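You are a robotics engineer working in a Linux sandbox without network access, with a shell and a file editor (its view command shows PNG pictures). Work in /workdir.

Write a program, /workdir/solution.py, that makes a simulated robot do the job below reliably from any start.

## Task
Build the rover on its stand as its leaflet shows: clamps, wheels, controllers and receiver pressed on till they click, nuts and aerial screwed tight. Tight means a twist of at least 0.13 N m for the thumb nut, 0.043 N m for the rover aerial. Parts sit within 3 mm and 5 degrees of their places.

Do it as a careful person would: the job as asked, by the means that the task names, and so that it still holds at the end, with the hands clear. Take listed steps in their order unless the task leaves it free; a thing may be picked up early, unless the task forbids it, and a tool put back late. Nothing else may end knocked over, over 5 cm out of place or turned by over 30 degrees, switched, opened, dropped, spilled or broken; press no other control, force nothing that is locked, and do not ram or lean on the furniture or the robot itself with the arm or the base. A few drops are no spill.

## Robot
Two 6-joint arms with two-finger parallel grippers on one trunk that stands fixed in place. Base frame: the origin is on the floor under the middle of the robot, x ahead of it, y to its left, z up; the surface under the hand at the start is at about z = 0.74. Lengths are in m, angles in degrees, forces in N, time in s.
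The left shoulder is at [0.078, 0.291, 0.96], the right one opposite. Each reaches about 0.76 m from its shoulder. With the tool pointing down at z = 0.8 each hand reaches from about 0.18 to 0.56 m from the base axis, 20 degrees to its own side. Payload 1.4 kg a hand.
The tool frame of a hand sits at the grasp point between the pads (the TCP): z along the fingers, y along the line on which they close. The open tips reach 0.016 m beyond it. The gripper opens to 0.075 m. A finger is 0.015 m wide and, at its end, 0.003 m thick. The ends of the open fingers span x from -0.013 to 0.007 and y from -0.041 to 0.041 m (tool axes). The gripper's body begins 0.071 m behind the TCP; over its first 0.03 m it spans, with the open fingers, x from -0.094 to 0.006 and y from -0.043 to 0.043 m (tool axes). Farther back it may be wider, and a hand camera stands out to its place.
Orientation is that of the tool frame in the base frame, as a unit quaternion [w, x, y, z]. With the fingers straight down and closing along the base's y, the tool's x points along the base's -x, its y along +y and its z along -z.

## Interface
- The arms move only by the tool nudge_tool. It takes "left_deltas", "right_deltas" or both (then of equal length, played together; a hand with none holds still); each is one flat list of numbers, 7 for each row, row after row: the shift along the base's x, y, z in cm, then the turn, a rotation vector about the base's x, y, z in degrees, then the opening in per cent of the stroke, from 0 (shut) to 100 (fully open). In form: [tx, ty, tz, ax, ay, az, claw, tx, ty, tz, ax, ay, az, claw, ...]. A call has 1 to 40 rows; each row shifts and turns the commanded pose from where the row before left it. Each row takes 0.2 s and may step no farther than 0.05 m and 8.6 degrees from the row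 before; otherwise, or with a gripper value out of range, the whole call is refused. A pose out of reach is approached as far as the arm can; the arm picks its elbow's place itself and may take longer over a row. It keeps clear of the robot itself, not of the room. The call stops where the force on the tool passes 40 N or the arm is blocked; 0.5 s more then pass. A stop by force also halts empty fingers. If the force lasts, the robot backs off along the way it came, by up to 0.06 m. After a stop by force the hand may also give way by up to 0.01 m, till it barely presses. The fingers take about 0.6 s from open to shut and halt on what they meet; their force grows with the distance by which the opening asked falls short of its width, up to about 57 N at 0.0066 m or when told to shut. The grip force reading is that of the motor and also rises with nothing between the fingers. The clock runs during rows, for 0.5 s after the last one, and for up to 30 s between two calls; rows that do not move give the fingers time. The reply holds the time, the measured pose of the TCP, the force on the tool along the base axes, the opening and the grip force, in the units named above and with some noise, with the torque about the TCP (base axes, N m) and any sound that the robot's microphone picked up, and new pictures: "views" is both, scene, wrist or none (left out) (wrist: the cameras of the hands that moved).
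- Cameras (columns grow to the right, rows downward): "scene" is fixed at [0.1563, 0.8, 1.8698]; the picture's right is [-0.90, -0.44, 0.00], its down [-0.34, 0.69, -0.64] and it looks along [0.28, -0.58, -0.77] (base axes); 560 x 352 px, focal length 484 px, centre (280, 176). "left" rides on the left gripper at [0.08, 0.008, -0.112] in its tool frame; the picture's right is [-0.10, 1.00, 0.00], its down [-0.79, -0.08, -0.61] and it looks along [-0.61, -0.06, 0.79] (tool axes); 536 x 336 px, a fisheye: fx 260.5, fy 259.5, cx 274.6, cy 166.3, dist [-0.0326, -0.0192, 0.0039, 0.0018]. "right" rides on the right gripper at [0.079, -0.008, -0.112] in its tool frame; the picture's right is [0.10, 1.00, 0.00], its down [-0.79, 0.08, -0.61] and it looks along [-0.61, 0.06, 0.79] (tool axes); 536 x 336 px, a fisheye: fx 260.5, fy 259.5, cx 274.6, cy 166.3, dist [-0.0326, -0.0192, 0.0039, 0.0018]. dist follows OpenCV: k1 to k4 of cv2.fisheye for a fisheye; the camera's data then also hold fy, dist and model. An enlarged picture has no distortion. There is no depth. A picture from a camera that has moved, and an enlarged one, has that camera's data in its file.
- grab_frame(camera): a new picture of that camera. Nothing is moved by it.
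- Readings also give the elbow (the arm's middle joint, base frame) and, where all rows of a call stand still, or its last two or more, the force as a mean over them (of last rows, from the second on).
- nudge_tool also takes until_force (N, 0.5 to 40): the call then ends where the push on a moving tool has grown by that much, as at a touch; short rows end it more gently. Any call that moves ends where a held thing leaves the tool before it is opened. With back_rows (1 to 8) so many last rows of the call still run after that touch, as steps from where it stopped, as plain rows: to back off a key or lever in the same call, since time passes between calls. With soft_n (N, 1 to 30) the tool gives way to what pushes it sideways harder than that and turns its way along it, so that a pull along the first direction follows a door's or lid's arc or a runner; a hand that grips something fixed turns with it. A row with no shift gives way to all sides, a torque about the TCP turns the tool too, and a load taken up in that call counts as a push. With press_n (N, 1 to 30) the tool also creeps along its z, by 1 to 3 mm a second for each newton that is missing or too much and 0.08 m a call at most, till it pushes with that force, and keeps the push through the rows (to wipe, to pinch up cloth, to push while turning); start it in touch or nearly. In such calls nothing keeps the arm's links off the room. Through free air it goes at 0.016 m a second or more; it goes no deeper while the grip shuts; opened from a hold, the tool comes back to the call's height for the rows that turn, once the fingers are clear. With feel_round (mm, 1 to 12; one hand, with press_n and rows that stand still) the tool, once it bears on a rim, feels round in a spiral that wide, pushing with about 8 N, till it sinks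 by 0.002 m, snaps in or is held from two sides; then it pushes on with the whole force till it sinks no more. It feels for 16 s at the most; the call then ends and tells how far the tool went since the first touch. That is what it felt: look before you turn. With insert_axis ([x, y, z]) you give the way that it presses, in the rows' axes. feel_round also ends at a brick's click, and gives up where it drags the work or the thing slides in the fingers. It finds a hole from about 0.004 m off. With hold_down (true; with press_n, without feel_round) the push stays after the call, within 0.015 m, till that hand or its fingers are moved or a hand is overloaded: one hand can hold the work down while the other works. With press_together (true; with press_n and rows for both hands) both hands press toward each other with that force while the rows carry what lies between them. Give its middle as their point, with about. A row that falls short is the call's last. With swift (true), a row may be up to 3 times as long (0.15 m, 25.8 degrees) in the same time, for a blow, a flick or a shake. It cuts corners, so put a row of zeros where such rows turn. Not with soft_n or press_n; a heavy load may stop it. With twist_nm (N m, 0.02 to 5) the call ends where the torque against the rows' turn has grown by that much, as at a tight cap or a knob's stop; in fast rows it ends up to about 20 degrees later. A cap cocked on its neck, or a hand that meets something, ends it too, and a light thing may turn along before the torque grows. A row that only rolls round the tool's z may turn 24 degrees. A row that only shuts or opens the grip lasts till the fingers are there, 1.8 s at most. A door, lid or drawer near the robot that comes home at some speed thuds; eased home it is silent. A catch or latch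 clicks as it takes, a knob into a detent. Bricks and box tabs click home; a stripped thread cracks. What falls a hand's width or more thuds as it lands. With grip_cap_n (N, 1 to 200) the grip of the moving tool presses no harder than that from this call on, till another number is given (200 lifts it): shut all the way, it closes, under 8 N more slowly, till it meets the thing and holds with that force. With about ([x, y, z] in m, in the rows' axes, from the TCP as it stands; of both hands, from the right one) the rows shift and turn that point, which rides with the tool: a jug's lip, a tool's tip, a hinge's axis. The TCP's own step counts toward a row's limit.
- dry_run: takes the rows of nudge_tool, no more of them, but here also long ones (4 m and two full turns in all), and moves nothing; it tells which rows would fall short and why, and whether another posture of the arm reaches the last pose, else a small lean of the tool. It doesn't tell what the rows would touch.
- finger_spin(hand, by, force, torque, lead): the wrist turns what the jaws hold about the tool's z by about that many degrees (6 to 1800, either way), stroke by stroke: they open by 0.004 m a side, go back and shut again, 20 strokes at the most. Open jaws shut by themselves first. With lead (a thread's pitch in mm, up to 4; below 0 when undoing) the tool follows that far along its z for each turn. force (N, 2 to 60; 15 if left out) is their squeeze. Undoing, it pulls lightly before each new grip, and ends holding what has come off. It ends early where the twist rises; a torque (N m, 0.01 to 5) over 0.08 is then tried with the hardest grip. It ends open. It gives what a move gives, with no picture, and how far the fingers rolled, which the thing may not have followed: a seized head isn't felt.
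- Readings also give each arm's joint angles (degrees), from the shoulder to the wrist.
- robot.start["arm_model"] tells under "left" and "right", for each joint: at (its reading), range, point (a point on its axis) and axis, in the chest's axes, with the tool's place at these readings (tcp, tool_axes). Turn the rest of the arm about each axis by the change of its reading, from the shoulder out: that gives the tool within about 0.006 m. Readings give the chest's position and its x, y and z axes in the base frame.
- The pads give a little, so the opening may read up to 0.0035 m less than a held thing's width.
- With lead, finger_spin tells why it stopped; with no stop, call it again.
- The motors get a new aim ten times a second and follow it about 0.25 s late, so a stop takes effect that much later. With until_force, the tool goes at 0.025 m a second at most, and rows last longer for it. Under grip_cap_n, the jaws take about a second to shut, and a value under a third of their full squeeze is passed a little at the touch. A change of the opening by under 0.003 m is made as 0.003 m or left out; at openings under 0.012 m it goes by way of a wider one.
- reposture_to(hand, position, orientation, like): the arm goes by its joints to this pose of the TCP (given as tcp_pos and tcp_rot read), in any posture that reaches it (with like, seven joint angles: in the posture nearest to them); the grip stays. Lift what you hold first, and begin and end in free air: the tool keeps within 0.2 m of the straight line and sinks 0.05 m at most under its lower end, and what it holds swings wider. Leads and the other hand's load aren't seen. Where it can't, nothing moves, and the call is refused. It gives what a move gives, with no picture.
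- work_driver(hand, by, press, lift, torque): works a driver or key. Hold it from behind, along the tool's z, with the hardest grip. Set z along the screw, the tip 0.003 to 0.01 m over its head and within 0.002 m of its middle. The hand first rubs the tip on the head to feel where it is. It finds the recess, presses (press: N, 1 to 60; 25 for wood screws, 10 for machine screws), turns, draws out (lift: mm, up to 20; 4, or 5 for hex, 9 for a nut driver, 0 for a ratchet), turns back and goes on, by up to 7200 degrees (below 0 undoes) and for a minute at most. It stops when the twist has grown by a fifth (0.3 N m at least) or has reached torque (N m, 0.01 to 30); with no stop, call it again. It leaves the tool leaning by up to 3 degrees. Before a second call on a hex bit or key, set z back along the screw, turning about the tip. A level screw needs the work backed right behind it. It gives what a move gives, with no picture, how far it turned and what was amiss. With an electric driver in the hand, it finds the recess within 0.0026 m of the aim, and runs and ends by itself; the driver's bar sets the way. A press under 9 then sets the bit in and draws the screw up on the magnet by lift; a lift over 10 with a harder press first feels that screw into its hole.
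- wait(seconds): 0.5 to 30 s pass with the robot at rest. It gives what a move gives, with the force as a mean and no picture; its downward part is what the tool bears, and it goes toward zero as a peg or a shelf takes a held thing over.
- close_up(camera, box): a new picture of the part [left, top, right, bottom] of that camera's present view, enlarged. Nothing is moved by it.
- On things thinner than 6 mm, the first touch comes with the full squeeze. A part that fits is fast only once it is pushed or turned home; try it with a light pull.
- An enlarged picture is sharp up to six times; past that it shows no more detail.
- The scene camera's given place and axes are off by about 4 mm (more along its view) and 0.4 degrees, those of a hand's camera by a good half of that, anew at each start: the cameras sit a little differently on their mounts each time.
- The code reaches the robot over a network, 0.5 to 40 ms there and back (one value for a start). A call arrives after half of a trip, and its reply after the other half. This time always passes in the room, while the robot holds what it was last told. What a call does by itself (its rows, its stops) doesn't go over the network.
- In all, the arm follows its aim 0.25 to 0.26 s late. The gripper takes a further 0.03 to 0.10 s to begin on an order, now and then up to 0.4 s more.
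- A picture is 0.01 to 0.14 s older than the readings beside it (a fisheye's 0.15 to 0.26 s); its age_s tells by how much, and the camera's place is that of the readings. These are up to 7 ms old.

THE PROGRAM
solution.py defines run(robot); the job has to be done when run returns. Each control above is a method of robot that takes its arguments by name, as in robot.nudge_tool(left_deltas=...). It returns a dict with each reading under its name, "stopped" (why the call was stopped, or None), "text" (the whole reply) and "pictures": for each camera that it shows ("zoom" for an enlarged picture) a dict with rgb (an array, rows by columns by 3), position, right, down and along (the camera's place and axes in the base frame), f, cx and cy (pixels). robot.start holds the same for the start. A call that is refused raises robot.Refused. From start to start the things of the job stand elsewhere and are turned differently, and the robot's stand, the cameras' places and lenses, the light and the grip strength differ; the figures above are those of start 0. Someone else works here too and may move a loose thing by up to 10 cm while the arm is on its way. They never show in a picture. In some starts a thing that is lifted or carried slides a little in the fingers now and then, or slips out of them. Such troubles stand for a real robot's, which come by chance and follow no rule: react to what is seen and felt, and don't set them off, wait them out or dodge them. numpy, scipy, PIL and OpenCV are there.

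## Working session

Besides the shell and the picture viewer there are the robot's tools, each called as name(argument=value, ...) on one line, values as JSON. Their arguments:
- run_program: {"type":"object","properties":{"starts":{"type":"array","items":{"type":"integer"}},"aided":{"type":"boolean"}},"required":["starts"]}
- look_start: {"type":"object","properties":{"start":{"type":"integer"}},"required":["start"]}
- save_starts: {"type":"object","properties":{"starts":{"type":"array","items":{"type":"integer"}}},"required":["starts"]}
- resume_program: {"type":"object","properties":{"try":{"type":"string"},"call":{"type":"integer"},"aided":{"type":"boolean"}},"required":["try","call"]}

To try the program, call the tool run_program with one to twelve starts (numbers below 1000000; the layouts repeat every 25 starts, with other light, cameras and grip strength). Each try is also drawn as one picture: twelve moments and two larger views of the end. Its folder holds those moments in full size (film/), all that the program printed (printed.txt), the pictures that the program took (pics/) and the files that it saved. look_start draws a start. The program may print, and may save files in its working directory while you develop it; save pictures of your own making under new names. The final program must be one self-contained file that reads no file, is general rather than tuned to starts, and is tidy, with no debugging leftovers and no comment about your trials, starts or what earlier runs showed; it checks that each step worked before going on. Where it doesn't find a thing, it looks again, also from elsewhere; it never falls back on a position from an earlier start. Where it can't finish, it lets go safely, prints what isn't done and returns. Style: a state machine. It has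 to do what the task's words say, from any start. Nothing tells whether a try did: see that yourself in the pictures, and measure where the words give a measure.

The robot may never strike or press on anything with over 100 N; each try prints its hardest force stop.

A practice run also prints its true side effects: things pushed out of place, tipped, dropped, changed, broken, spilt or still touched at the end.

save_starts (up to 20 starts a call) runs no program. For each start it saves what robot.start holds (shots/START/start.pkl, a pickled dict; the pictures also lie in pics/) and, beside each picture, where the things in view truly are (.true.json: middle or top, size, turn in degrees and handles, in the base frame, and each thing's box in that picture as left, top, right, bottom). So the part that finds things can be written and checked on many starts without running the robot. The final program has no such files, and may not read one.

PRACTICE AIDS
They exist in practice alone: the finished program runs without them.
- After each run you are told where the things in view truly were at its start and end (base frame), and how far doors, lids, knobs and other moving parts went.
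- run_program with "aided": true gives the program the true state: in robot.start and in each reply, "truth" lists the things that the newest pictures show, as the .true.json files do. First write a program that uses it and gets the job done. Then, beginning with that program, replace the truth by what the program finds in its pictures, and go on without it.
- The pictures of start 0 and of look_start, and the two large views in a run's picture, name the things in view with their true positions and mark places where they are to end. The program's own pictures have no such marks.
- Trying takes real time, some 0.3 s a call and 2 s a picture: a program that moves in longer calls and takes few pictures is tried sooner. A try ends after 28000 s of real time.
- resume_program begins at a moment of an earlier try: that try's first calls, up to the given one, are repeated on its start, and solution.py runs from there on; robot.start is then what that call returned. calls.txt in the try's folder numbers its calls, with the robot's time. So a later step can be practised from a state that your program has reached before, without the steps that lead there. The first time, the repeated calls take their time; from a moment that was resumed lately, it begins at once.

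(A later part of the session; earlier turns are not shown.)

```bash
cd /workdir; cat src/g_job.py
```

```text
from f_plan import *  #dev


# ---------------------------------------------------------------- the job

WALL_BESIDE_CHASSIS = 0.61
PARK = np.array([0, -50, 110, 85, 90, 0.0])
STANCES = ((25, 0, 0), (25, 0, 70), (35, 35, 30), (55, 0, 0), (40, 0, 0, 0.22), (35, -35, -30), (25, 0, -70), (10, 0, 0))
SEARCH_ORDER = (('chassis',), ('rack',), ('holder', 'deck', 'battery'),
                ('clamp', 'motor', 'nut', 'controller', 'receiver', 'wheel', 'aerial'))
SWEEP = [(x, y) for i, y in enumerate((-0.09, -0.27, -0.45, 0.09, 0.27, 0.45)) for x in (0.38, 0.55, 0.72)[::(-1) ** i]]
THREADS = {'nut': SimpleNamespace(length=4.6, pitch=0.8, tight=0.13, grip=50),
           'aerial': SimpleNamespace(length=3.5, pitch=0.8, tight=0.043, grip=28)}


class Seat:
    """A part's place on its base. The part comes from the side way, can first touch at the height rim (mm), is in
    its seat below the height inside, and is then left to rest, pressed till it clicks, poked or squeezed home, or
    screwed down."""

    def __init__(self, name, base, home, rim, inside, finish='rest', way=(0, 0, 1), poses=None):
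        self.name, self.base, self.home, self.poses = name, base, home, poses or [home]
        self.rim, self.inside, self.finish, self.way = rim * MM, inside * MM, finish, np.array(way, float)
        self.sway = ((0,), (0,))
        self.thing, self.fast, self.done = None, False, False


def motor_seat(x, side):
    """A motor comes down a little too far out, to pass the socket, and then moves in, to pass the wall."""
    seat = Seat('motor', 'chassis', shift(x, side * 35.4, 10) @ pose(rz(90 * side) @ ry(90)), SOCKET_TOP, 2.5)
    seat.sway = ((16.5, 18.5), (-0.6, 1.4))
    return seat


def clamp_seat(x):
    """A clamp is held with a finger under it, so it is left with its peg half in, leaning away from the hand."""
    poses = [shift(x, 0, SOCKET_TOP - 3.8) @ pose(ry(10) @ rx(side)) @ shift(z=12) @ CROSS for side in (-4, 4)]
    return Seat('clamp', 'chassis', shift(x, 0, SOCKET_TOP) @ CROSS, 5, 0.9, 'poke', poses=poses)


def wheel_seat(x, side):
    """A wheel is slid onto its shaft with a finger behind it, for which there is room only a little short of home."""
    home = shift(x, side * 63, 10) @ pose(rz(90 - 90 * side) @ rx(-90))
    return Seat('wheel', 'chassis', home, 10, 3.5, 'squeeze', (0, side, 0), [shift(y=2 * side) @ home])


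def screw_seat(name, x, foot, top):
    """A threaded part is left where its thread begins."""
    start = foot + THREADS[name].length
    return Seat(name, 'deck', shift(x, 0, foot), top - start, (top - start) / 2, 'screw', poses=[shift(x, 0, start)])


def leaflet():
    """The steps in the leaflet's order; within a step, the far places come first."""
    corners = list(itertools.product((AXLE, -AXLE), (1, -1)))
    return [*[motor_seat(x, s) for x, s in corners], clamp_seat(AXLE), clamp_seat(-AXLE),
            *[wheel_seat(x, s) for x, s in corners],
            Seat('battery', 'chassis', np.eye(4), 5.4, 2.7),
            Seat('deck', 'chassis', shift(z=POST_TOP), STUD_TOP - POST_TOP, 3),
            *[screw_seat('nut', x, DECK_FLOOR, STUD_TOP - POST_TOP) for x in (POST, -POST)],
            *[Seat('controller', 'deck', shift(x, 0, DECK_FLOOR + 1) @ CROSS, 3.3, 3, 'click') for x in (CONTROLLER_X, -CONTROLLER_X)],
            Seat('receiver', 'deck', shift(RECEIVER_X, 0, DECK_FLOOR + 1) @ CROSS, 3.3, 3, 'click'),
            screw_seat('aerial', MAST, MAST_FOOT, MAST_TOP)]


class Workbench:
    """The two arms and what is known of the things before them, with the basic moves and looks."""

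    def __init__(self, robot):
        self.robot, self.arms = robot, [Arm(hand, robot) for hand in SIDE]
        self.arms[0].other, self.arms[1].other = self.arms[::-1]
        self.things, self.frame, self.seats = [], [], leaflet()

    @property
    def chassis(self):
        return self.frame[0]

    def loose(self, name):
        return [t for t in self.things if t.name == name and t.parent is None]

    def missing(self):
        return [name for name in KINDS if sum(t.name == name for t in self.things) < KINDS[name].count]

    def points(self, without=None):
        return np.vstack([move(t.pose, SURFACES[t.name]) for t in self.things if t is not without and t.parent not in self.arms])

    def later_points(self, thing):
        """What will stand round a part by its turn: all that does now, and the parts fitted earlier with their ways in."""
        earlier = itertools.takewhile(lambda seat: seat.name != thing.name, self.seats)
        return np.vstack([self.points(thing)] + [
            move(self.chassis.pose @ nudged(seat.home, d * seat.way), SURFACES[seat.name])
            for seat in earlier if seat.base == 'chassis' and not seat.done for d in (0, 0.02 * (1 - seat.way[2]))])

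    def bodies(self, view, *without):
        """All that may hide something in a view."""
        back = inv(view.pose)
        near = [t for t in self.things if t not in without
                and view.inside(view.pixel(move(back @ t.pose, SURFACES[t.name][::5])), -10).any()]
        hands = []
        if hasattr(view, 'arm'):
            other = view.arm.other
            hands = [(fingers(round(view.width, 4)), view.tool), (fingers(round(other.width, 4)), back @ other.pose)]
        return [(t.solids, back @ t.pose) for t in near] + hands

    # ------------------------------------------------------------ moving

    def travel(self, arm, M, still=1):
        """Goes to M by the joints, with the other arm out of the way."""
        self.park(arm.other)
        self.swing(arm, M, still)

    def park(self, arm):
        if np.abs(inverse(arm.hand, arm.aim) - PARK).max() > 15:
            self.swing(arm, arm.at(PARK), 0)

    def swing(self, arm, M, still):
        """Keeps hand and load off the wall and high enough over all that stands on the table, with the elbow bent."""
        shape = hand_shape(STROKE)[2]
        if arm.load:
            shape = np.vstack([shape, move(arm.load.local, SURFACES[arm.load.name][::10])])
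        ceiling = max(TABLE + HEADROOM, self.points()[:, 2].max() + 0.02 if self.things else 0)
        start, end = arm.q, arm.joints(M)
        path = []
        for q in np.linspace(start, end, int(np.abs(end - start).max() / 6) + 2):
            P = arm.at(q)
            P = nudged(P, (0, max(0, -arm.wall_gap(P)), max(0, ceiling - move(P, shape)[:, 2].min())))
            path.append(arm.at(np.clip(arm.joints(P, min(q[2], ELBOW_STEADY)), LOW, HIGH)))
        arm.sag, arm.adrift = arm.sag / 2, arm.adrift or arm.rows > MOST_ROWS
        arm.follow(path + [M], still)

    def viewpoint(self, arm, target, lean, side=0.0, roll=0.0, distance=0.11):
        """A tool pose that shows the target, leaned as asked or as much more as the arm's reach needs."""
        for more in range(0, 60, 5):
            R = tool_axes(heading(target - shoulder(arm.hand)), lean + more, side) @ rz(roll)
            M = pose(R, target - distance * R[:, 2])
            M[2, 3] += max(0, TABLE + HEADROOM - move(M, hand_shape(STROKE)[2])[:, 2].min())
            if arm.room(M) > 4:
                return M
        return None

    def openness(self, arm, M, points, without=None):
        """The share of the points that nothing hides from the hand's camera at the tool pose M."""
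        back = inv(M @ arm.mount)
        points = move(back, points)
        bodies = [(t.solids, back @ t.pose) for t in self.things if t is not without and t.parent not in self.arms]
        return np.mean(cast(bodies, points / points[:, 2:])[0] > points[:, 2] - 2 * MM)

    def viewpoints(self, points, without=None, distance=0.11):
        """The arms and tool poses that show the points, best first."""
        found, target = [], points.mean(0)
        for arm, (side, roll) in itertools.product(self.arms, ((0, 0), (0, 90), (0, -90), (30, 0), (-30, 0))):
            M = self.viewpoint(arm, target, 20, side, roll, distance)
            if M is not None:
                cost = np.linalg.norm(target - shoulder(arm.hand)) + (abs(roll) + abs(side)) / 600 + arm.strain(M, 90)
                found.append((self.openness(arm, M, points, without) - cost, arm, M))
        return [f[1:] for f in sorted(found, key=lambda f: -f[0])]

    # ------------------------------------------------------------ looking

    def sight_chassis(self, view, tries=12):
        """The chassis's pose as a hand's view shows it, or None. The arm's calibration learns from the sight."""
        calibration, known = view.arm.calibration, self.chassis.pose
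        solids = self.chassis.solids + [s.moved(t.local) for t in self.frame[1:] for s in t.solids]
        guess, others = inv(view.pose) @ known, self.bodies(view, *self.frame)
        covariance = 2 * calibration.doubt(view, known)
        fit = locate(view, solids, guess, covariance + doubt([0.1] * 3 + [0.4] * 3), others, tries)
        if fit.found < 0.6:
            fit = max(fit, locate(view, solids, guess, covariance + doubt([0.7] * 3 + [3] * 3), others, 60), key=Fit.merit)
        trace('chassis', view, fit, solids, others, guess)  #dev
        if fit.found < 0.45:
            return None
        calibration.add(view, known, fit)
        view.pose = calibration.camera(view)
        return view.pose @ fit.pose

    def measure_camera(self, arm):
        """Finds how the camera sits on the hand from how it sees the fingers."""
        arm.open_to(0.03)
        view = arm.look(move(arm.pose, np.array([0, 0, -0.005])), 0.04)
        solids = fingers(round(view.width, 4), 'grey')
        fit = locate(view, solids, view.tool, doubt([0.2, 0.2, 0.2, 2, 2, 4], inv(view.tool)))
        trace('fingers', view, fit, solids, (), view.tool)  #dev
        arm.open_to(STROKE, 3)
        if fit.found > 0.4:
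            tip = np.array([0, 0, 0.01])
            arm.calibration.camera_shift = tip - move(inv(view.tool) @ fit.pose, tip)

    def calibrate(self, arm):
        """Looks at the chassis from many sides; returns how often it was found."""
        target = move(self.chassis.pose, np.array([0, 0, 0.01]))
        seen = 0
        for stance in STANCES:
            M = self.viewpoint(arm, target, *stance)
            if M is not None:
                self.travel(arm, M, 2)
                if not arm.calibration.sights:
                    self.measure_camera(arm)
                seen += self.sight_chassis(arm.look(target, 0.125), 150 if seen < 3 else 40) is not None
        return seen

    def add(self, thing, view):
        """Notes a thing with what it holds. The wheels stand in their racks as they will sit on that side of the rover."""
        self.things.append(thing)
        say('   found', thing.name, thing.pose[:3, 3] / MM, thing.merit)  #dev
        if thing.name == 'chassis':
            thing.put(pose(rz(heading(thing.pose[:, 0])), (*thing.pose[:2, 3], TABLE + STAND)))
            self.frame = [thing]
            for arm in self.arms:
                arm.wall = thing.pose[1, 3] - WALL_BESIDE_CHASSIS
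        seen = inv(view.pose) @ thing.pose
        for name, M in sorted(CONTENTS.get(thing.name, []), key=lambda held: -paint_match(view, MODELS[held[0]], seen @ held[1], ())):
            if name in self.missing():
                turn = 180 if name == 'wheel' and thing.pose[1, 3] < self.chassis.pose[1, 3] else 0
                self.things.append(Thing(name, thing.pose @ M @ pose(ry(turn)), rest=pose(M[:3, :3], UP * M[2, 3])))
                self.things[-1].home = thing

    def discover(self, view):
        """Notes all missing things that a view shows."""
        for names in SEARCH_ORDER:
            if self.frame or 'chassis' in names:
                for thing in detect(view, [n for n in names if n in self.missing()], self.things, self.bodies(view)):
                    self.add(thing, view)

    def look_from_above(self):
        for arm in self.arms:
            self.park(arm)
        view = overview(self.robot)
        keep(f'overview{len(self.things) or ""}', (view.rgb, view.f, view.centre, view.pose))  #dev
        self.discover(view)

    def look_round(self, point, radius=0.06):
        """Looks for missing things round a point on the table, with a hand's camera."""
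        point = np.r_[point[:2], TABLE + 0.008]
        ring = np.array([point + r * radius * rz(a)[:, 0] for r in (0.3, 1) for a in range(0, 360, 30)])
        for arm, M in self.viewpoints(ring, distance=0.18)[:1]:
            arm.claw = 100.0
            self.travel(arm, M, 2)
            view = arm.look(point, 0.17)
            trace('round', view, Fit(inv(view.pose) @ self.chassis.pose), self.chassis.solids[:2], (), inv(view.pose) @ self.chassis.pose)  #dev
            self.discover(view)

    def sweep(self, names):
        """Looks over the whole table, patch by patch, until none of these kinds is missing."""
        for x, y in SWEEP:
            if set(names) & set(self.missing()):
                self.look_round((x, self.chassis.pose[1, 3] + y))

    # ------------------------------------------------------------ planning

    def staging_places(self, thing):
        """Poses on free parts of the table where a part can be laid down to be taken anew."""
        shape, around = SURFACES[thing.name][::7], cKDTree(self.points(thing)[:, :2])
        sort, middle, places = KINDS[thing.name], self.chassis.pose[1, 3], []
        for yaw in range(0, 20 if thing.name in THREADS else sort.period, 20):
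            spots = [pose(rz(yaw), (x, middle + y, TABLE)) @ sort.rests[0]
                     for x in np.arange(0.32, 0.57, 0.04) for y in np.arange(-0.42, 0.33, 0.04)]
            places += [M for M in spots if around.query(move(M, shape)[:, :2], distance_upper_bound=0.022)[0].min() > 1]
        return places[::1 + len(places) // 250]

    def base_of(self, seat):
        return next(t for t in self.frame if t.name == seat.base)

    def targets(self, seat):
        M, around = self.base_of(seat).pose, self.points(seat.thing)
        return [Station(seat.name, M @ P, around, M[:3, :3] @ seat.way, turning=seat.finish == 'screw') for P in seat.poses]

    def sources(self, things, skews, around=None):
        """The stations of loose parts; at a skew, the shutting fingers are left to turn the part by that much."""
        return [Station(t.name, t.pose @ level(t.pose) @ pose(rz(skew)) @ inv(level(t.pose)),
                        self.points(t) if around is None else around, thing=t, skewed=skew != 0)
                for t in things for skew in skews if not (skew and t.home)]

    def awkward(self, thing):
        """Whether a loose part will be out of reach by its turn, or in the way before it."""
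        later = self.later_points(thing)
        if cKDTree(later[len(self.points(thing)):]).query(move(thing.pose, SURFACES[thing.name]))[0].min() < 4 * MM:
            return True
        return not any(station.can_take(self.arms) for station in self.sources([thing], (0, -15, 15), later))

    def by_stage(self, sources, targets):
        """The best carry of a part to a staging place from which it can go to one of the targets."""
        thing, found = sources[0].thing, []
        around = self.points(thing)
        stages = [Station(thing.name, P, around, UP) for P in self.staging_places(thing)]
        costs = [hope(self.arms, sources, [s]) + hope(self.arms, [s], targets) for s in stages]
        for i in np.argsort(costs)[:min(np.isfinite(costs).sum(), 12)]:
            first = best_carry(self.arms, sources, [stages[i]])
            second = first and best_carry(self.arms, [Station(thing.name, stages[i].pose, around)], targets)
            if second:
                first.cost, first.staged = first.cost + second.cost, True
                found.append(first)
            if len(found) == 4:
                break
        return cheapest(found)

    def route(self, things, seat):
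        """The next carry toward a seat: straight there if one grip suits both ends, else to a staging place."""
        targets = self.targets(seat)
        for skews in ((0,), (-15, 15), (-30, 30)):
            sources = [s for s in self.sources(things, skews) if s.can_take(self.arms)]
            direct = [s for s in sources if s.thing.rest is not None]
            best = best_carry(self.arms, direct, targets) if direct else None
            if best and best.cost < 4:
                return best
            for source in sorted(sources, key=lambda s: min(s.strain(arm).min() for arm in self.arms)):
                best = cheapest([best, self.by_stage([source], targets)])
                if best:
                    return best
        return None
```

```bash
cd /workdir; cat src/d_arms.py; cat src/b_models.py
```

```text
from c_vision import *  #dev


# ---------------------------------------------------------------- the arms and their calibration

STROKE = 0.075
PLAY = 0.11
HOME = np.array([0, 10, 90, 80, 90, 0.0])
LAG = np.array([0.11, 0.33, 0.16, 0.13, 0.14, 0.14])
STIFFNESS = np.array([1.4, 1.4, 1.4, 0.175, 0.175, 0.175])
MOST_LAG, MOST_FORCE, MOST_ROWS = 21, 34, 200
ELBOW_ROOM, ELBOW_STEADY = 30, 55
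TRUNK_RADIUS, WRIST_RADIUS = 0.222, 0.065
PRESSES = (5, 12, 18, 24, 28, 32)
SLANTS = np.array([r * rz(a)[:2, 0] for r in np.arange(0, 0.36, 0.025) for a in range(0, 360, 15)])


class Trouble(Exception):
    """A step did not come off as planned."""


def steps_between(A, B, length, angle):
    """Poses on the straight way from A to B, at most that many metres and degrees apart."""
    way, turn = B[:3, 3] - A[:3, 3], turn_vector(B[:3, :3] @ A[:3, :3].T)
    n = int(max(np.linalg.norm(way) / length, np.linalg.norm(turn) / angle)) + 1
    return [pose(turn_matrix(turn * k / n) @ A[:3, :3], A[:3, 3] + way * k / n) for k in range(1, n + 1)]


def gap(A, B):
    """The turn (degrees) and the shift (millimetres) from A to B, along the base's axes."""
    return np.r_[turn_vector(B[:3, :3] @ A[:3, :3].T), (B[:3, 3] - A[:3, 3]) / MM]


def beyond(M, x):
    """The pose whose gap from M is x."""
    return pose(turn_matrix(x[:3]) @ M[:3, :3], M[:3, 3] + x[3:] * MM)


class Arm:
    """One arm. 'read' and 'aim' are poses as the robot counts them; all others are true poses."""

    def __init__(self, hand, robot):
        self.hand, self.robot = hand, robot
        self.calibration, self.play, self.yaw = Calibration(hand), 0.0, None
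        self.claw, self.load, self.sag, self.clicked, self.popped = 100.0, None, np.zeros(3), False, False
        self.lens = {k: robot.start['pictures'][hand][k] for k in ('f', 'cx', 'cy')}
        self.update(robot.start)
        self.aim, self.adrift, self.rows = self.read, False, 0
        self.other, self.tried, self.wall = None, [], -1.0
        self.mount = inv(self.read) @ camera_pose(robot.start['pictures'][hand])

    def update(self, reply):
        w, x, y, z = reply[self.hand + '_tcp_rot']
        self.read = pose(Rotation.from_quat([x, y, z, w]).as_matrix(), reply[self.hand + '_tcp_pos'])
        self.q = np.delete(np.array(reply[self.hand + '_joint angles'], float), 2)
        self.width = reply[self.hand + '_grip_width']
        self.force = np.array(reply.get(self.hand + '_mean force', reply[self.hand + '_wrist_force']), float)
        self.torque = np.array(reply[self.hand + '_torque'], float)
        yaw = inverse(self.hand, self.read)[0]
        self.play = float(np.clip(self.play - (yaw - (self.yaw or yaw)), -PLAY, PLAY))
        self.yaw = yaw

    @property
    def pose(self):
        return self.calibration.tool(self)

    def joints(self, M, least_elbow=0.0):
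        """The joint readings at which the tool truly stands at a pose, or at each of a stack of poses."""
        base, tool = self.calibration.ends()
        return inverse(self.hand, inv(base) @ M @ inv(tool), least_elbow) - self.calibration.offsets(self.play)

    def at(self, q):
        base, tool = self.calibration.ends()
        return base @ forward(self.hand, q + self.calibration.offsets(self.play)) @ tool

    def wall_gap(self, M):
        """How far hand and wrist keep from the wall on the robot's right, at a pose or at a stack of poses."""
        wrist = -M[..., 1, :3] @ (CRANK, 0, HAND) - WRIST_RADIUS
        return M[..., 1, 3] + np.minimum((M[..., 1, :3] @ PALM_CORNERS.T).min(-1), wrist) - self.wall

    def room(self, M, elbow=ELBOW_ROOM):
        """How many degrees the joints keep from their ends at a pose, or at a stack of poses; below 0 is out of reach.
        Every three millimetres that the arm keeps from the trunk and from the wall count as a degree."""
        q = self.joints(M)
        yaw, pitch = np.radians(-SIDE[self.hand] * q[..., 0]), np.radians(q[..., 1:4].sum(-1))
        x, y = np.moveaxis(M[..., :2, 3] - M[..., :2, :3] @ (CRANK, 0, HAND), -1, 0)
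        back = WRIST * np.sin(pitch).clip(0)
        trunk_gap = np.hypot(x - back * np.cos(yaw), y - back * np.sin(yaw)) - TRUNK_RADIUS
        return np.min([np.minimum(q - LOW, HIGH - q).min(-1), q[..., 2] + min(self.calibration.x[2], 0) - elbow,
                       trunk_gap / (3 * MM), self.wall_gap(M) / (3 * MM)], axis=0)

    def strain(self, T, room):
        """The cost of tool poses: it grows near the ends of the arm's reach, and near poses that this step has tried."""
        apart = [((T - M)[..., :3, :] / (0.3, 0.3, 0.3, 0.015)) ** 2 for M in self.tried]
        return 1.5 * np.exp(-np.abs(room) / 8) + sum(2 * np.exp(-d.sum((-1, -2))) for d in apart)

    def restate_aim(self):
        """Gives the robot the aim outright: its own creeps away over many rows, and jumps when a call ends early."""
        x, y, z, w = Rotation.from_matrix(self.aim[:3, :3]).as_quat().tolist()
        self.adrift, self.rows = False, 0
        with contextlib.suppress(self.robot.Refused):
            self.update(self.robot.reposture_to(hand=self.hand, position=self.aim[:3, 3].tolist(), orientation=[w, x, y, z],
                                                like=np.insert(inverse(self.hand, self.aim), 2, 0).tolist()))

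    def send(self, aims, still=0, **options):
        """Plays aims as rows, then stands still; returns why the call ended early, if it did."""
        if self.adrift:
            self.restate_aim()
        rows = []
        for M in aims:
            for way in steps_between(self.aim, M, 0.048, 8.4):
                for step in steps_between(self.aim, reachable(self.hand, way), 0.049, 8.5):
                    x = gap(self.aim, step)
                    rows.append([*(x[3:] / 10), *x[:3], self.claw])
                    self.aim = step
        rows += [[0, 0, 0, 0, 0, 0, self.claw]] * still
        self.rows += len(rows)
        for i in range(0, len(rows), 40):
            deltas = {self.hand + '_deltas': [float(v) for row in rows[i:i + 40] for v in row]}
            reply = self.robot.nudge_tool(**deltas, **options)
            self.update(reply)
            self.clicked |= any(word in str(reply.get('heard')) for word in ('snap', 'click'))
            self.popped |= 'pop' in str(reply.get('heard'))
            stopped = reply['stopped'] or ('out of reach' in reply['text'] or self.q[2] < 12) and 'fell short'
            if stopped:
                self.aim, self.adrift, self.other.adrift = reachable(self.hand, self.read), True, True
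                return stopped
        return None

    def led(self, poses):
        """Aims for a way through poses, with each joint led by as much as its friction holds it back."""
        q = self.joints(np.array([self.pose, *poses]))
        ways = np.diff(q, axis=0)
        return [nudged(forward(self.hand, a), self.sag) for a in q[1:] + LAG * np.tanh(ways * len(ways) / 0.08)]

    def follow(self, poses, still=1):
        stopped = self.send(self.led(poses), still)
        if stopped and 'left the tool' in stopped and not self.load:
            stopped = self.send(self.led(poses[np.argmin([np.abs(gap(self.pose, M)).sum() for M in poses]):]), still)
        if stopped:
            self.tried.append(poses[-1])
            raise Trouble(f'the {self.hand} arm {stopped}')

    def line(self, M, step=0.012, still=1):
        self.follow(steps_between(self.pose, M, step, 400 * step), still)

    def come_to_rest(self):
        """Stretched far out, an arm goes on moving after its call has ended; this waits until it stands."""
        for _ in range(4 if self.q[2] < ELBOW_STEADY else 0):
            before = self.read
            self.send([], 1)
            if np.abs(gap(before, self.read)[3:]).max() < 1:
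                break

    def allow_for(self, miss):
        self.sag = np.clip(self.sag + 0.4 * miss, -2.5 * MM, 2.5 * MM)

    def settle(self, M, slack, point=np.eye(4), tries=3):
        """Goes to M anew until a frame on the tool rests within slack (millimetres along the base's axes) of its place."""
        for _ in range(tries):
            self.come_to_rest()
            miss = (M @ point - self.pose @ point)[:3, 3]
            if (np.abs(miss) < np.array(slack) * MM).all():
                break
            self.allow_for(miss)
            self.line(M, still=0)

    def motions(self, M, point):
        """How each joint moves a point on the tool, which stands at M."""
        at = inv(self.calibration.ends()[0]) @ pose(None, point)
        return joint_motions(self.hand, self.joints(M) + self.calibration.offsets(self.play), at)

    def pushing(self, M, force, point, twist=0.0):
        """The aim that makes the soft joints, held at M, press with force (N) at point and twist about the vertical."""
        motions = self.motions(M, point)
        torques = motions[3:].T @ np.asarray(force, float) * MM * 180 / np.pi + motions[2] * twist
        return forward(self.hand, self.joints(M) + torques / STIFFNESS)

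    def straightest(self, M, push, point, force):
        """A force with that part along push, slanted no more than is needed to keep the wrist's lag behind its aim
        moderate and the aim within the joints' ranges; and the share by which it still goes beyond that."""
        motions = self.motions(M, point)
        forces = force * (push + SLANTS @ square_to(push))
        bends = forces @ motions[3:] * MM * 180 / np.pi / STIFFNESS
        q = self.joints(M) + bends
        shares = np.max([np.linalg.norm(bends @ motions[:3].T, axis=1) / MOST_LAG, np.linalg.norm(forces, axis=1) / MOST_FORCE,
                         1 + np.maximum(LOW - q, q - HIGH).max(1).clip(0) / 6], axis=0)
        return forces[shares.argmin()], shares.min() - 1

    def lean_on(self, M, force, point, steps=2, still=1):
        """Leans, held at the tool pose M, with a force at a point."""
        way = gap(self.aim, self.pushing(M, force, point))
        return self.send([beyond(self.aim, way * k / steps) for k in range(1, steps + 1)], still)

    def press(self, M, push, point, forces=PRESSES):
        """Presses at a point along the direction push, ever harder, until something clicks. Each press eases off
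        within its call, since an arm that ends a call far behind its aim counts as blocked."""
        light = forces[0] * push
        self.lean_on(M, light, point)
        for force, excess in (self.straightest(M, push, point, f) for f in forces[1:]):
            if self.clicked or excess > 0.7 or np.linalg.norm(np.cross(gap(M, self.pose)[3:], push)) > 7:
                break
            if self.send([self.pushing(M, light + k * (force - light), point) for k in (0.25, 0.5, 0.7, 0.85, 1, 1, 1, 0.6, 0.25, 0)]):
                break
            say('     press', force, excess, gap(M, self.pose), self.force)  #dev
        self.lean_on(M, 0.5 * push, point, steps=3)

    def open_to(self, width, still=2, **options):
        self.claw = float(np.clip(100 * width / STROKE, 0, 100))
        self.send([], still, **options)

    def look(self, centre, radius):
        """An enlarged picture of the ball of that radius round a point."""
        self.come_to_rest()
        p = move(inv(self.pose @ self.calibration.mount @ self.mount), np.asarray(centre, float))
        angle, half = np.arctan2(np.hypot(p[0], p[1]), p[2]), self.lens['f'] * np.arctan(radius / np.linalg.norm(p))
        uv = self.lens['f'] * angle * (1 - 0.04 * angle ** 2) * p[:2] / (np.hypot(p[0], p[1]) + 1e-9)
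        half = np.clip(half, 42, 166)
        uv = np.clip(uv + (self.lens['cx'], self.lens['cy']), half, np.array([536, 336]) - half)
        reply = self.robot.close_up(camera=self.hand, box=[int(v) for v in (*(uv - half), *(uv + half))])
        view = view_of(reply['pictures']['zoom'])
        view.arm, view.q, view.play, view.read, view.width = self, self.q, self.play, self.read, self.width
        view.local = inv(self.read) @ view.pose
        view.pose, view.tool = self.calibration.camera(view), inv(self.calibration.mount @ view.local)
        return view


class Calibration:
    """What one arm misreads: six joint offsets, its base's pose, a turn of its camera and a shift of its tool."""

    def __init__(self, hand):
        self.hand, self.sights, self.x, self.camera_shift = hand, [], np.zeros(18), np.zeros(3)
        self.pivot, hidden = pose(None, forward(hand, HOME)[:3, 3]), np.eye(18)
        hidden[9:12, :6] = -joint_motions(hand, HOME, self.pivot)[3:]
        spread = hidden * [1, 0.8, 0.8, 3.5, 2.5, 3, 0.7, 0.7, 0.05, 10, 10, 5, 0.25, 0.25, 0.25, 1, 1, 2]
        self.covariance = spread @ spread.T
        self.prior = np.linalg.inv(self.covariance)

    def offsets(self, play):
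        return self.x[:6] + np.r_[play, np.zeros(5)]

    def ends(self):
        """The errors of base and tool, as motions."""
        return self.pivot @ small_pose(self.x[6:12]) @ inv(self.pivot), shift(*self.x[15:])

    @property
    def mount(self):
        """The camera's error, as a motion in the tool's frame."""
        return pose(turn_matrix(self.x[12:15])) @ pose(None, self.camera_shift)

    def tool(self, state):
        """The true pose that goes with a reading."""
        base, tool = self.ends()
        return base @ forward(self.hand, state.q + self.offsets(state.play)) @ inv(forward(self.hand, state.q)) @ state.read @ tool

    def camera(self, view):
        return self.tool(view) @ self.mount @ view.local

    def slopes(self, view, frame):
        """How a thing at frame seems to move in the view for each number, and the noise that no number explains."""
        tool = inv(frame) @ self.tool(view)
        J = -np.c_[joint_motions(self.hand, view.q + self.offsets(view.play), inv(self.ends()[0]) @ frame),
                   carry_over(inv(frame) @ self.pivot), carry_over(tool)]
        return J, 0.003 * np.outer(J[:, 0], J[:, 0]) + doubt([0.06, 0.06, 0.06, 0.3, 0.3, 0.3], tool)

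    def doubt(self, view, frame):
        """The covariance of where the view shows a thing that stands at frame."""
        J, noise = self.slopes(view, frame)
        return J @ self.covariance @ J.T + noise

    def add(self, view, frame, fit):
        """Learns from the sight of a thing whose place is known."""
        sight = SimpleNamespace(q=view.q, play=view.play, read=view.read, local=view.local, frame=frame, pose=fit.pose,
                                covariance=np.linalg.inv(fit.information + 1e-3 * np.eye(6)))
        self.sights = self.sights[:8] + self.sights[8:][-14:] + [sight]
        for _ in range(3 if len(self.sights) < 8 else 1):
            information, pull = self.prior.copy(), -self.prior @ self.x
            for sight in self.sights:
                J, noise = self.slopes(sight, sight.frame)
                miss = six_numbers(inv(sight.frame) @ self.camera(sight) @ sight.pose)
                noise = noise + sight.covariance
                odd = miss @ np.linalg.solve(noise + J @ self.covariance @ J.T, miss)
                weight = np.linalg.inv(noise) / max(1.0, odd / 15)
                information += J.T @ weight @ J
                pull += J.T @ weight @ miss
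            self.covariance = np.linalg.inv(information)
            self.x = self.x + self.covariance @ pull
from a_geometry import *  #dev


# ---------------------------------------------------------------- solid models

class Solid:
    """A convex body between two matching polygons. An unseen one only hides and blocks."""

    def __init__(self, lower, upper, paint, seen=True):
        lower, upper = np.array(lower, float) * MM, np.array(upper, float) * MM
        n = len(lower)
        i = np.arange(n)
        j = (i + 1) % n
        self.corners = np.vstack([lower, upper])
        self.centre = self.corners.mean(0)
        self.radius = np.linalg.norm(self.corners - self.centre, axis=1).max()
        caps = [np.cross(p - p.mean(0), p[j] - p.mean(0)).sum(0) for p in (lower, upper)]
        normals = np.vstack([caps, np.cross(upper[j] - lower, upper - lower[j])])
        normals /= np.linalg.norm(normals, axis=1)[:, None]
        anchors = np.vstack([lower[0], upper[0], lower])
        self.normals = normals * np.sign(((anchors - self.centre) * normals).sum(1))[:, None]
        self.offsets = (anchors * self.normals).sum(1)
        self.edges = np.vstack([np.c_[i, j, 0 * i, 2 + i], np.c_[n + i, n + j, 0 * i + 1, 2 + i],
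                                np.c_[j, n + j, 2 + i, 2 + j]])
        self.sharp = (normals[self.edges[:, 2]] * normals[self.edges[:, 3]]).sum(1) ** 2 < 0.72
        self.paint, self.seen = paint, seen

    def moved(self, M):
        return Solid(*np.split(move(M, self.corners) / MM, 2), self.paint, self.seen)


def span(half, at=0.0):
    return at - half, at + half


def taper(lower, upper, zs, paint, seen=True):
    """A body between two upright rectangles, each given as (xs, ys)."""
    rings = [[(xs[0], ys[0], z), (xs[1], ys[0], z), (xs[1], ys[1], z), (xs[0], ys[1], z)]
             for (xs, ys), z in zip((lower, upper), zs)]
    return Solid(*rings, paint, seen)


def box(xs, ys, zs, paint, seen=True):
    return taper((xs, ys), (xs, ys), zs, paint, seen)


def rod(radii, zs, paint, x=0.0, sides=24, seen=True):
    a = np.arange(sides) * 2 * np.pi / sides
    rings = [np.c_[x + r * np.cos(a), r * np.sin(a), 0 * a + z] for r, z in zip(np.broadcast_to(radii, 2), zs)]
    return Solid(*rings, paint, seen)


def fence(x, inner, outer, zs, paint, y=0.0):
    return ([box(span(outer[0], x), (y + s * inner[1], y + s * outer[1]), zs, paint) for s in (-1, 1)]
            + [box((x + s * inner[0], x + s * outer[0]), span(outer[1], y), zs, paint) for s in (-1, 1)])


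AXLE, POST, POST_TOP, STUD_TOP, SOCKET_TOP = 62.1, 43.55, 33.2, 44.9, 20.35
WALL_INSIDE, WALL_TOP = 49.3, 15.6
DECK_FLOOR, MAST, MAST_FOOT, MAST_TOP = 3.0, 73.1, 8.2, 14.7
CONTROLLER_X, RECEIVER_X = 15.95, -71.45


def chassis_model():
    solids = [box(span(91.8), span(52.07), (-2.6, 0), 'dark'), box((-92, -88.3), span(51.9), (0, 6.4), 'orange'),
              *fence(0, (35.5, 18), (37.7, 20.2), (0, 5.4), 'dark')]
    for s in (-1, 1):
        wall = (s * WALL_INSIDE, s * 52.07)
        solids += [box(span(AXLE - 4.6), wall, (0, WALL_TOP), 'dark'),
                   *fence(s * AXLE, (7.46, 3.1), (10.04, 6.04), (0, SOCKET_TOP), 'dark'),
                   rod(4.55, (0, POST_TOP), 'brass', s * POST, 6),
                   rod(2.5, (POST_TOP, STUD_TOP - 1.5), 'steel', s * POST),
                   rod((2.5, 1.5), (STUD_TOP - 1.5, STUD_TOP), 'steel', s * POST),
                   box(span(25.9), (s * 52.7, s * 59.9), (-32.5, 4.7), 'wood'),
                   box((s * 92.2, s * 98.4), span(16.9), (-32.5, 4.7), 'wood')]
        for e in (-1, 1):
            solids += [box((e * (AXLE + 4.6), e * 88), wall, (0, WALL_TOP), 'dark'),
                       box(span(4.6, e * AXLE), wall, (0, 5), 'dark')]
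            solids += [box((e * AXLE + k * 10.43, e * AXLE + k * 13), (s * 6.5, s * WALL_INSIDE), (0, 7), 'dark')
                       for k in (-1, 1)]
    return solids


MODELS = {
    'chassis': chassis_model(),
    'motor': [rod((9, 10), (-28.5, -27.5), 'black'), rod(10, (-27.5, -24.7), 'black'), rod(10, (-24.7, -19.6), 'steel'),
              rod(10, (-19.6, -9.7), 'red'), rod(10, (-9.7, -3.6), 'steel'),
              box(span(9.7), span(9.7), (-3.6, 12.85), 'brass'), rod(3.5, (12.85, 18.1), 'brass'),
              rod(2.5, (18.1, 27), 'steel'), rod((2.5, 1.5), (27, 28.5), 'steel')],
    'clamp': [box(span(37.6), span(8), (0, 8.8), 'orange'), box(span(3), span(7), (-10.7, 0), 'orange'),
              taper((span(1.85), span(5.85)), (span(3), span(7)), (-11.9, -10.7), 'orange')],
    'wheel': [rod(27.7, span(7.95), 'black', sides=48), rod(19.6, span(9.9), 'yellow', sides=36),
              rod(2.6, (-9.92, -5), 'hole'), *[rod((26.8, 25.85), (s * 7.95, s * 9.88), 'black', sides=48) for s in (-1, 1)]],
    'battery': [box(span(35.15), span(17.5), (0, 18.85), 'blue')],
    'deck': [box(span(88), span(26), (0, DECK_FLOOR), 'blue'),
             *[box(span(88), (s * 23.7, s * 26), (DECK_FLOOR, 9.5), 'blue') for s in (-1, 1)],
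             *[s for x in (CONTROLLER_X, -CONTROLLER_X) for s in fence(x, (11.35, 15.85), (13.6, 18.1), (DECK_FLOOR, 7.3), 'blue')],
             *fence(RECEIVER_X, (10.85, 17.3), (13.05, 19.55), (DECK_FLOOR, 7.3), 'blue'),
             *[rod(3, (0.01, DECK_FLOOR + 0.01), 'hole', s * POST) for s in (-1, 1)],
             rod(6.5, (DECK_FLOOR, MAST_FOOT), 'brass', MAST, 6), rod(2.5, (MAST_FOOT, MAST_TOP - 1.5), 'steel', MAST),
             rod((2.5, 1.5), (MAST_TOP - 1.5, MAST_TOP), 'steel', MAST)],
    'nut': [rod(9.92, (3.2, 13.1), 'red'), rod(6.2, (0, 3.2), 'red'), rod(2.8, (1, 13.12), 'hole')],
    'controller': [box(span(15.45), span(10.75), (0, 7.4), 'red'), box(span(13.45), span(9.8), (7.4, 8.7), 'steel'),
                   *[box(span(0.47, 3.71 * k), span(9.8), (8.7, 16.1), 'steel') for k in np.arange(-3.5, 4)]],
    'receiver': [box(span(17.1), span(11), (0, 13.7), 'dark'), box((-15.1, 6.05), span(9.1), (13.7, 13.72), 'white')],
    'aerial': [rod(6.3, (0, 28.7), 'black'), rod((6.3, 4.25), (28.7, 34.2), 'black'), rod((4.25, 3.5), (34.2, 77.6), 'black'),
               rod((3.5, 2.35), (77.6, 80), 'black')],
    'holder': [box(span(21.8), span(21.8), (0, 3.3), 'wood'), *fence(0, (8.3, 8.3), (13.4, 13.4), (3.3, 13.7), 'wood')],
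    'rack': [box((-33, 139), span(48), (0, 5), 'wood'), *fence(73, (8.3, 4.4), (15, 11), (5, 16.7), 'wood'),
             rod(2.2, (5, 14), 'wood', 122, 8),
             *[s for y in (-26, 26) for s in fence(0, (22, 11.5), (25.5, 15), (5, 10), 'wood', y)]],
}
CONTENTS = {'rack': [('wheel', pose(rx(-90), (0, y * MM, 33 * MM))) for y in (-26, 26)],
            'holder': [('aerial', shift(z=3.3))]}

FINGER = [((-5.6, 6), (0, 2.8), 16), ((-22, 6), (0, 6.4), -5.5), ((-40.5, 6), (0.85, 15.8), -30),
          ((-94, 6), (3, 27), -70)]
PALM = [box((-100, 6.5), span(45), (-102, -70), 'finger', False),
        box((-100, -14), span(30), (-200, -102), 'finger', False),
        box((-14, 80), span(14), (-136, -124), 'finger', False),
        box(span(14, 84), span(22), (-132, -104), 'finger', False)]
PALM_CORNERS = np.vstack([s.corners for s in PALM])


@functools.lru_cache(64)
def fingers(width, paint='finger'):
    """The two fingers in the tool's frame, at an opening given in metres."""
    sides = [[((xs, [s * (y + width / MM / 2) for y in ys]), z) for xs, ys, z in FINGER] for s in (-1, 1)]
    return [taper(a[0], b[0], (a[1], b[1]), paint, b[1] > -40) for rings in sides for a, b in zip(rings, rings[1:])]
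```

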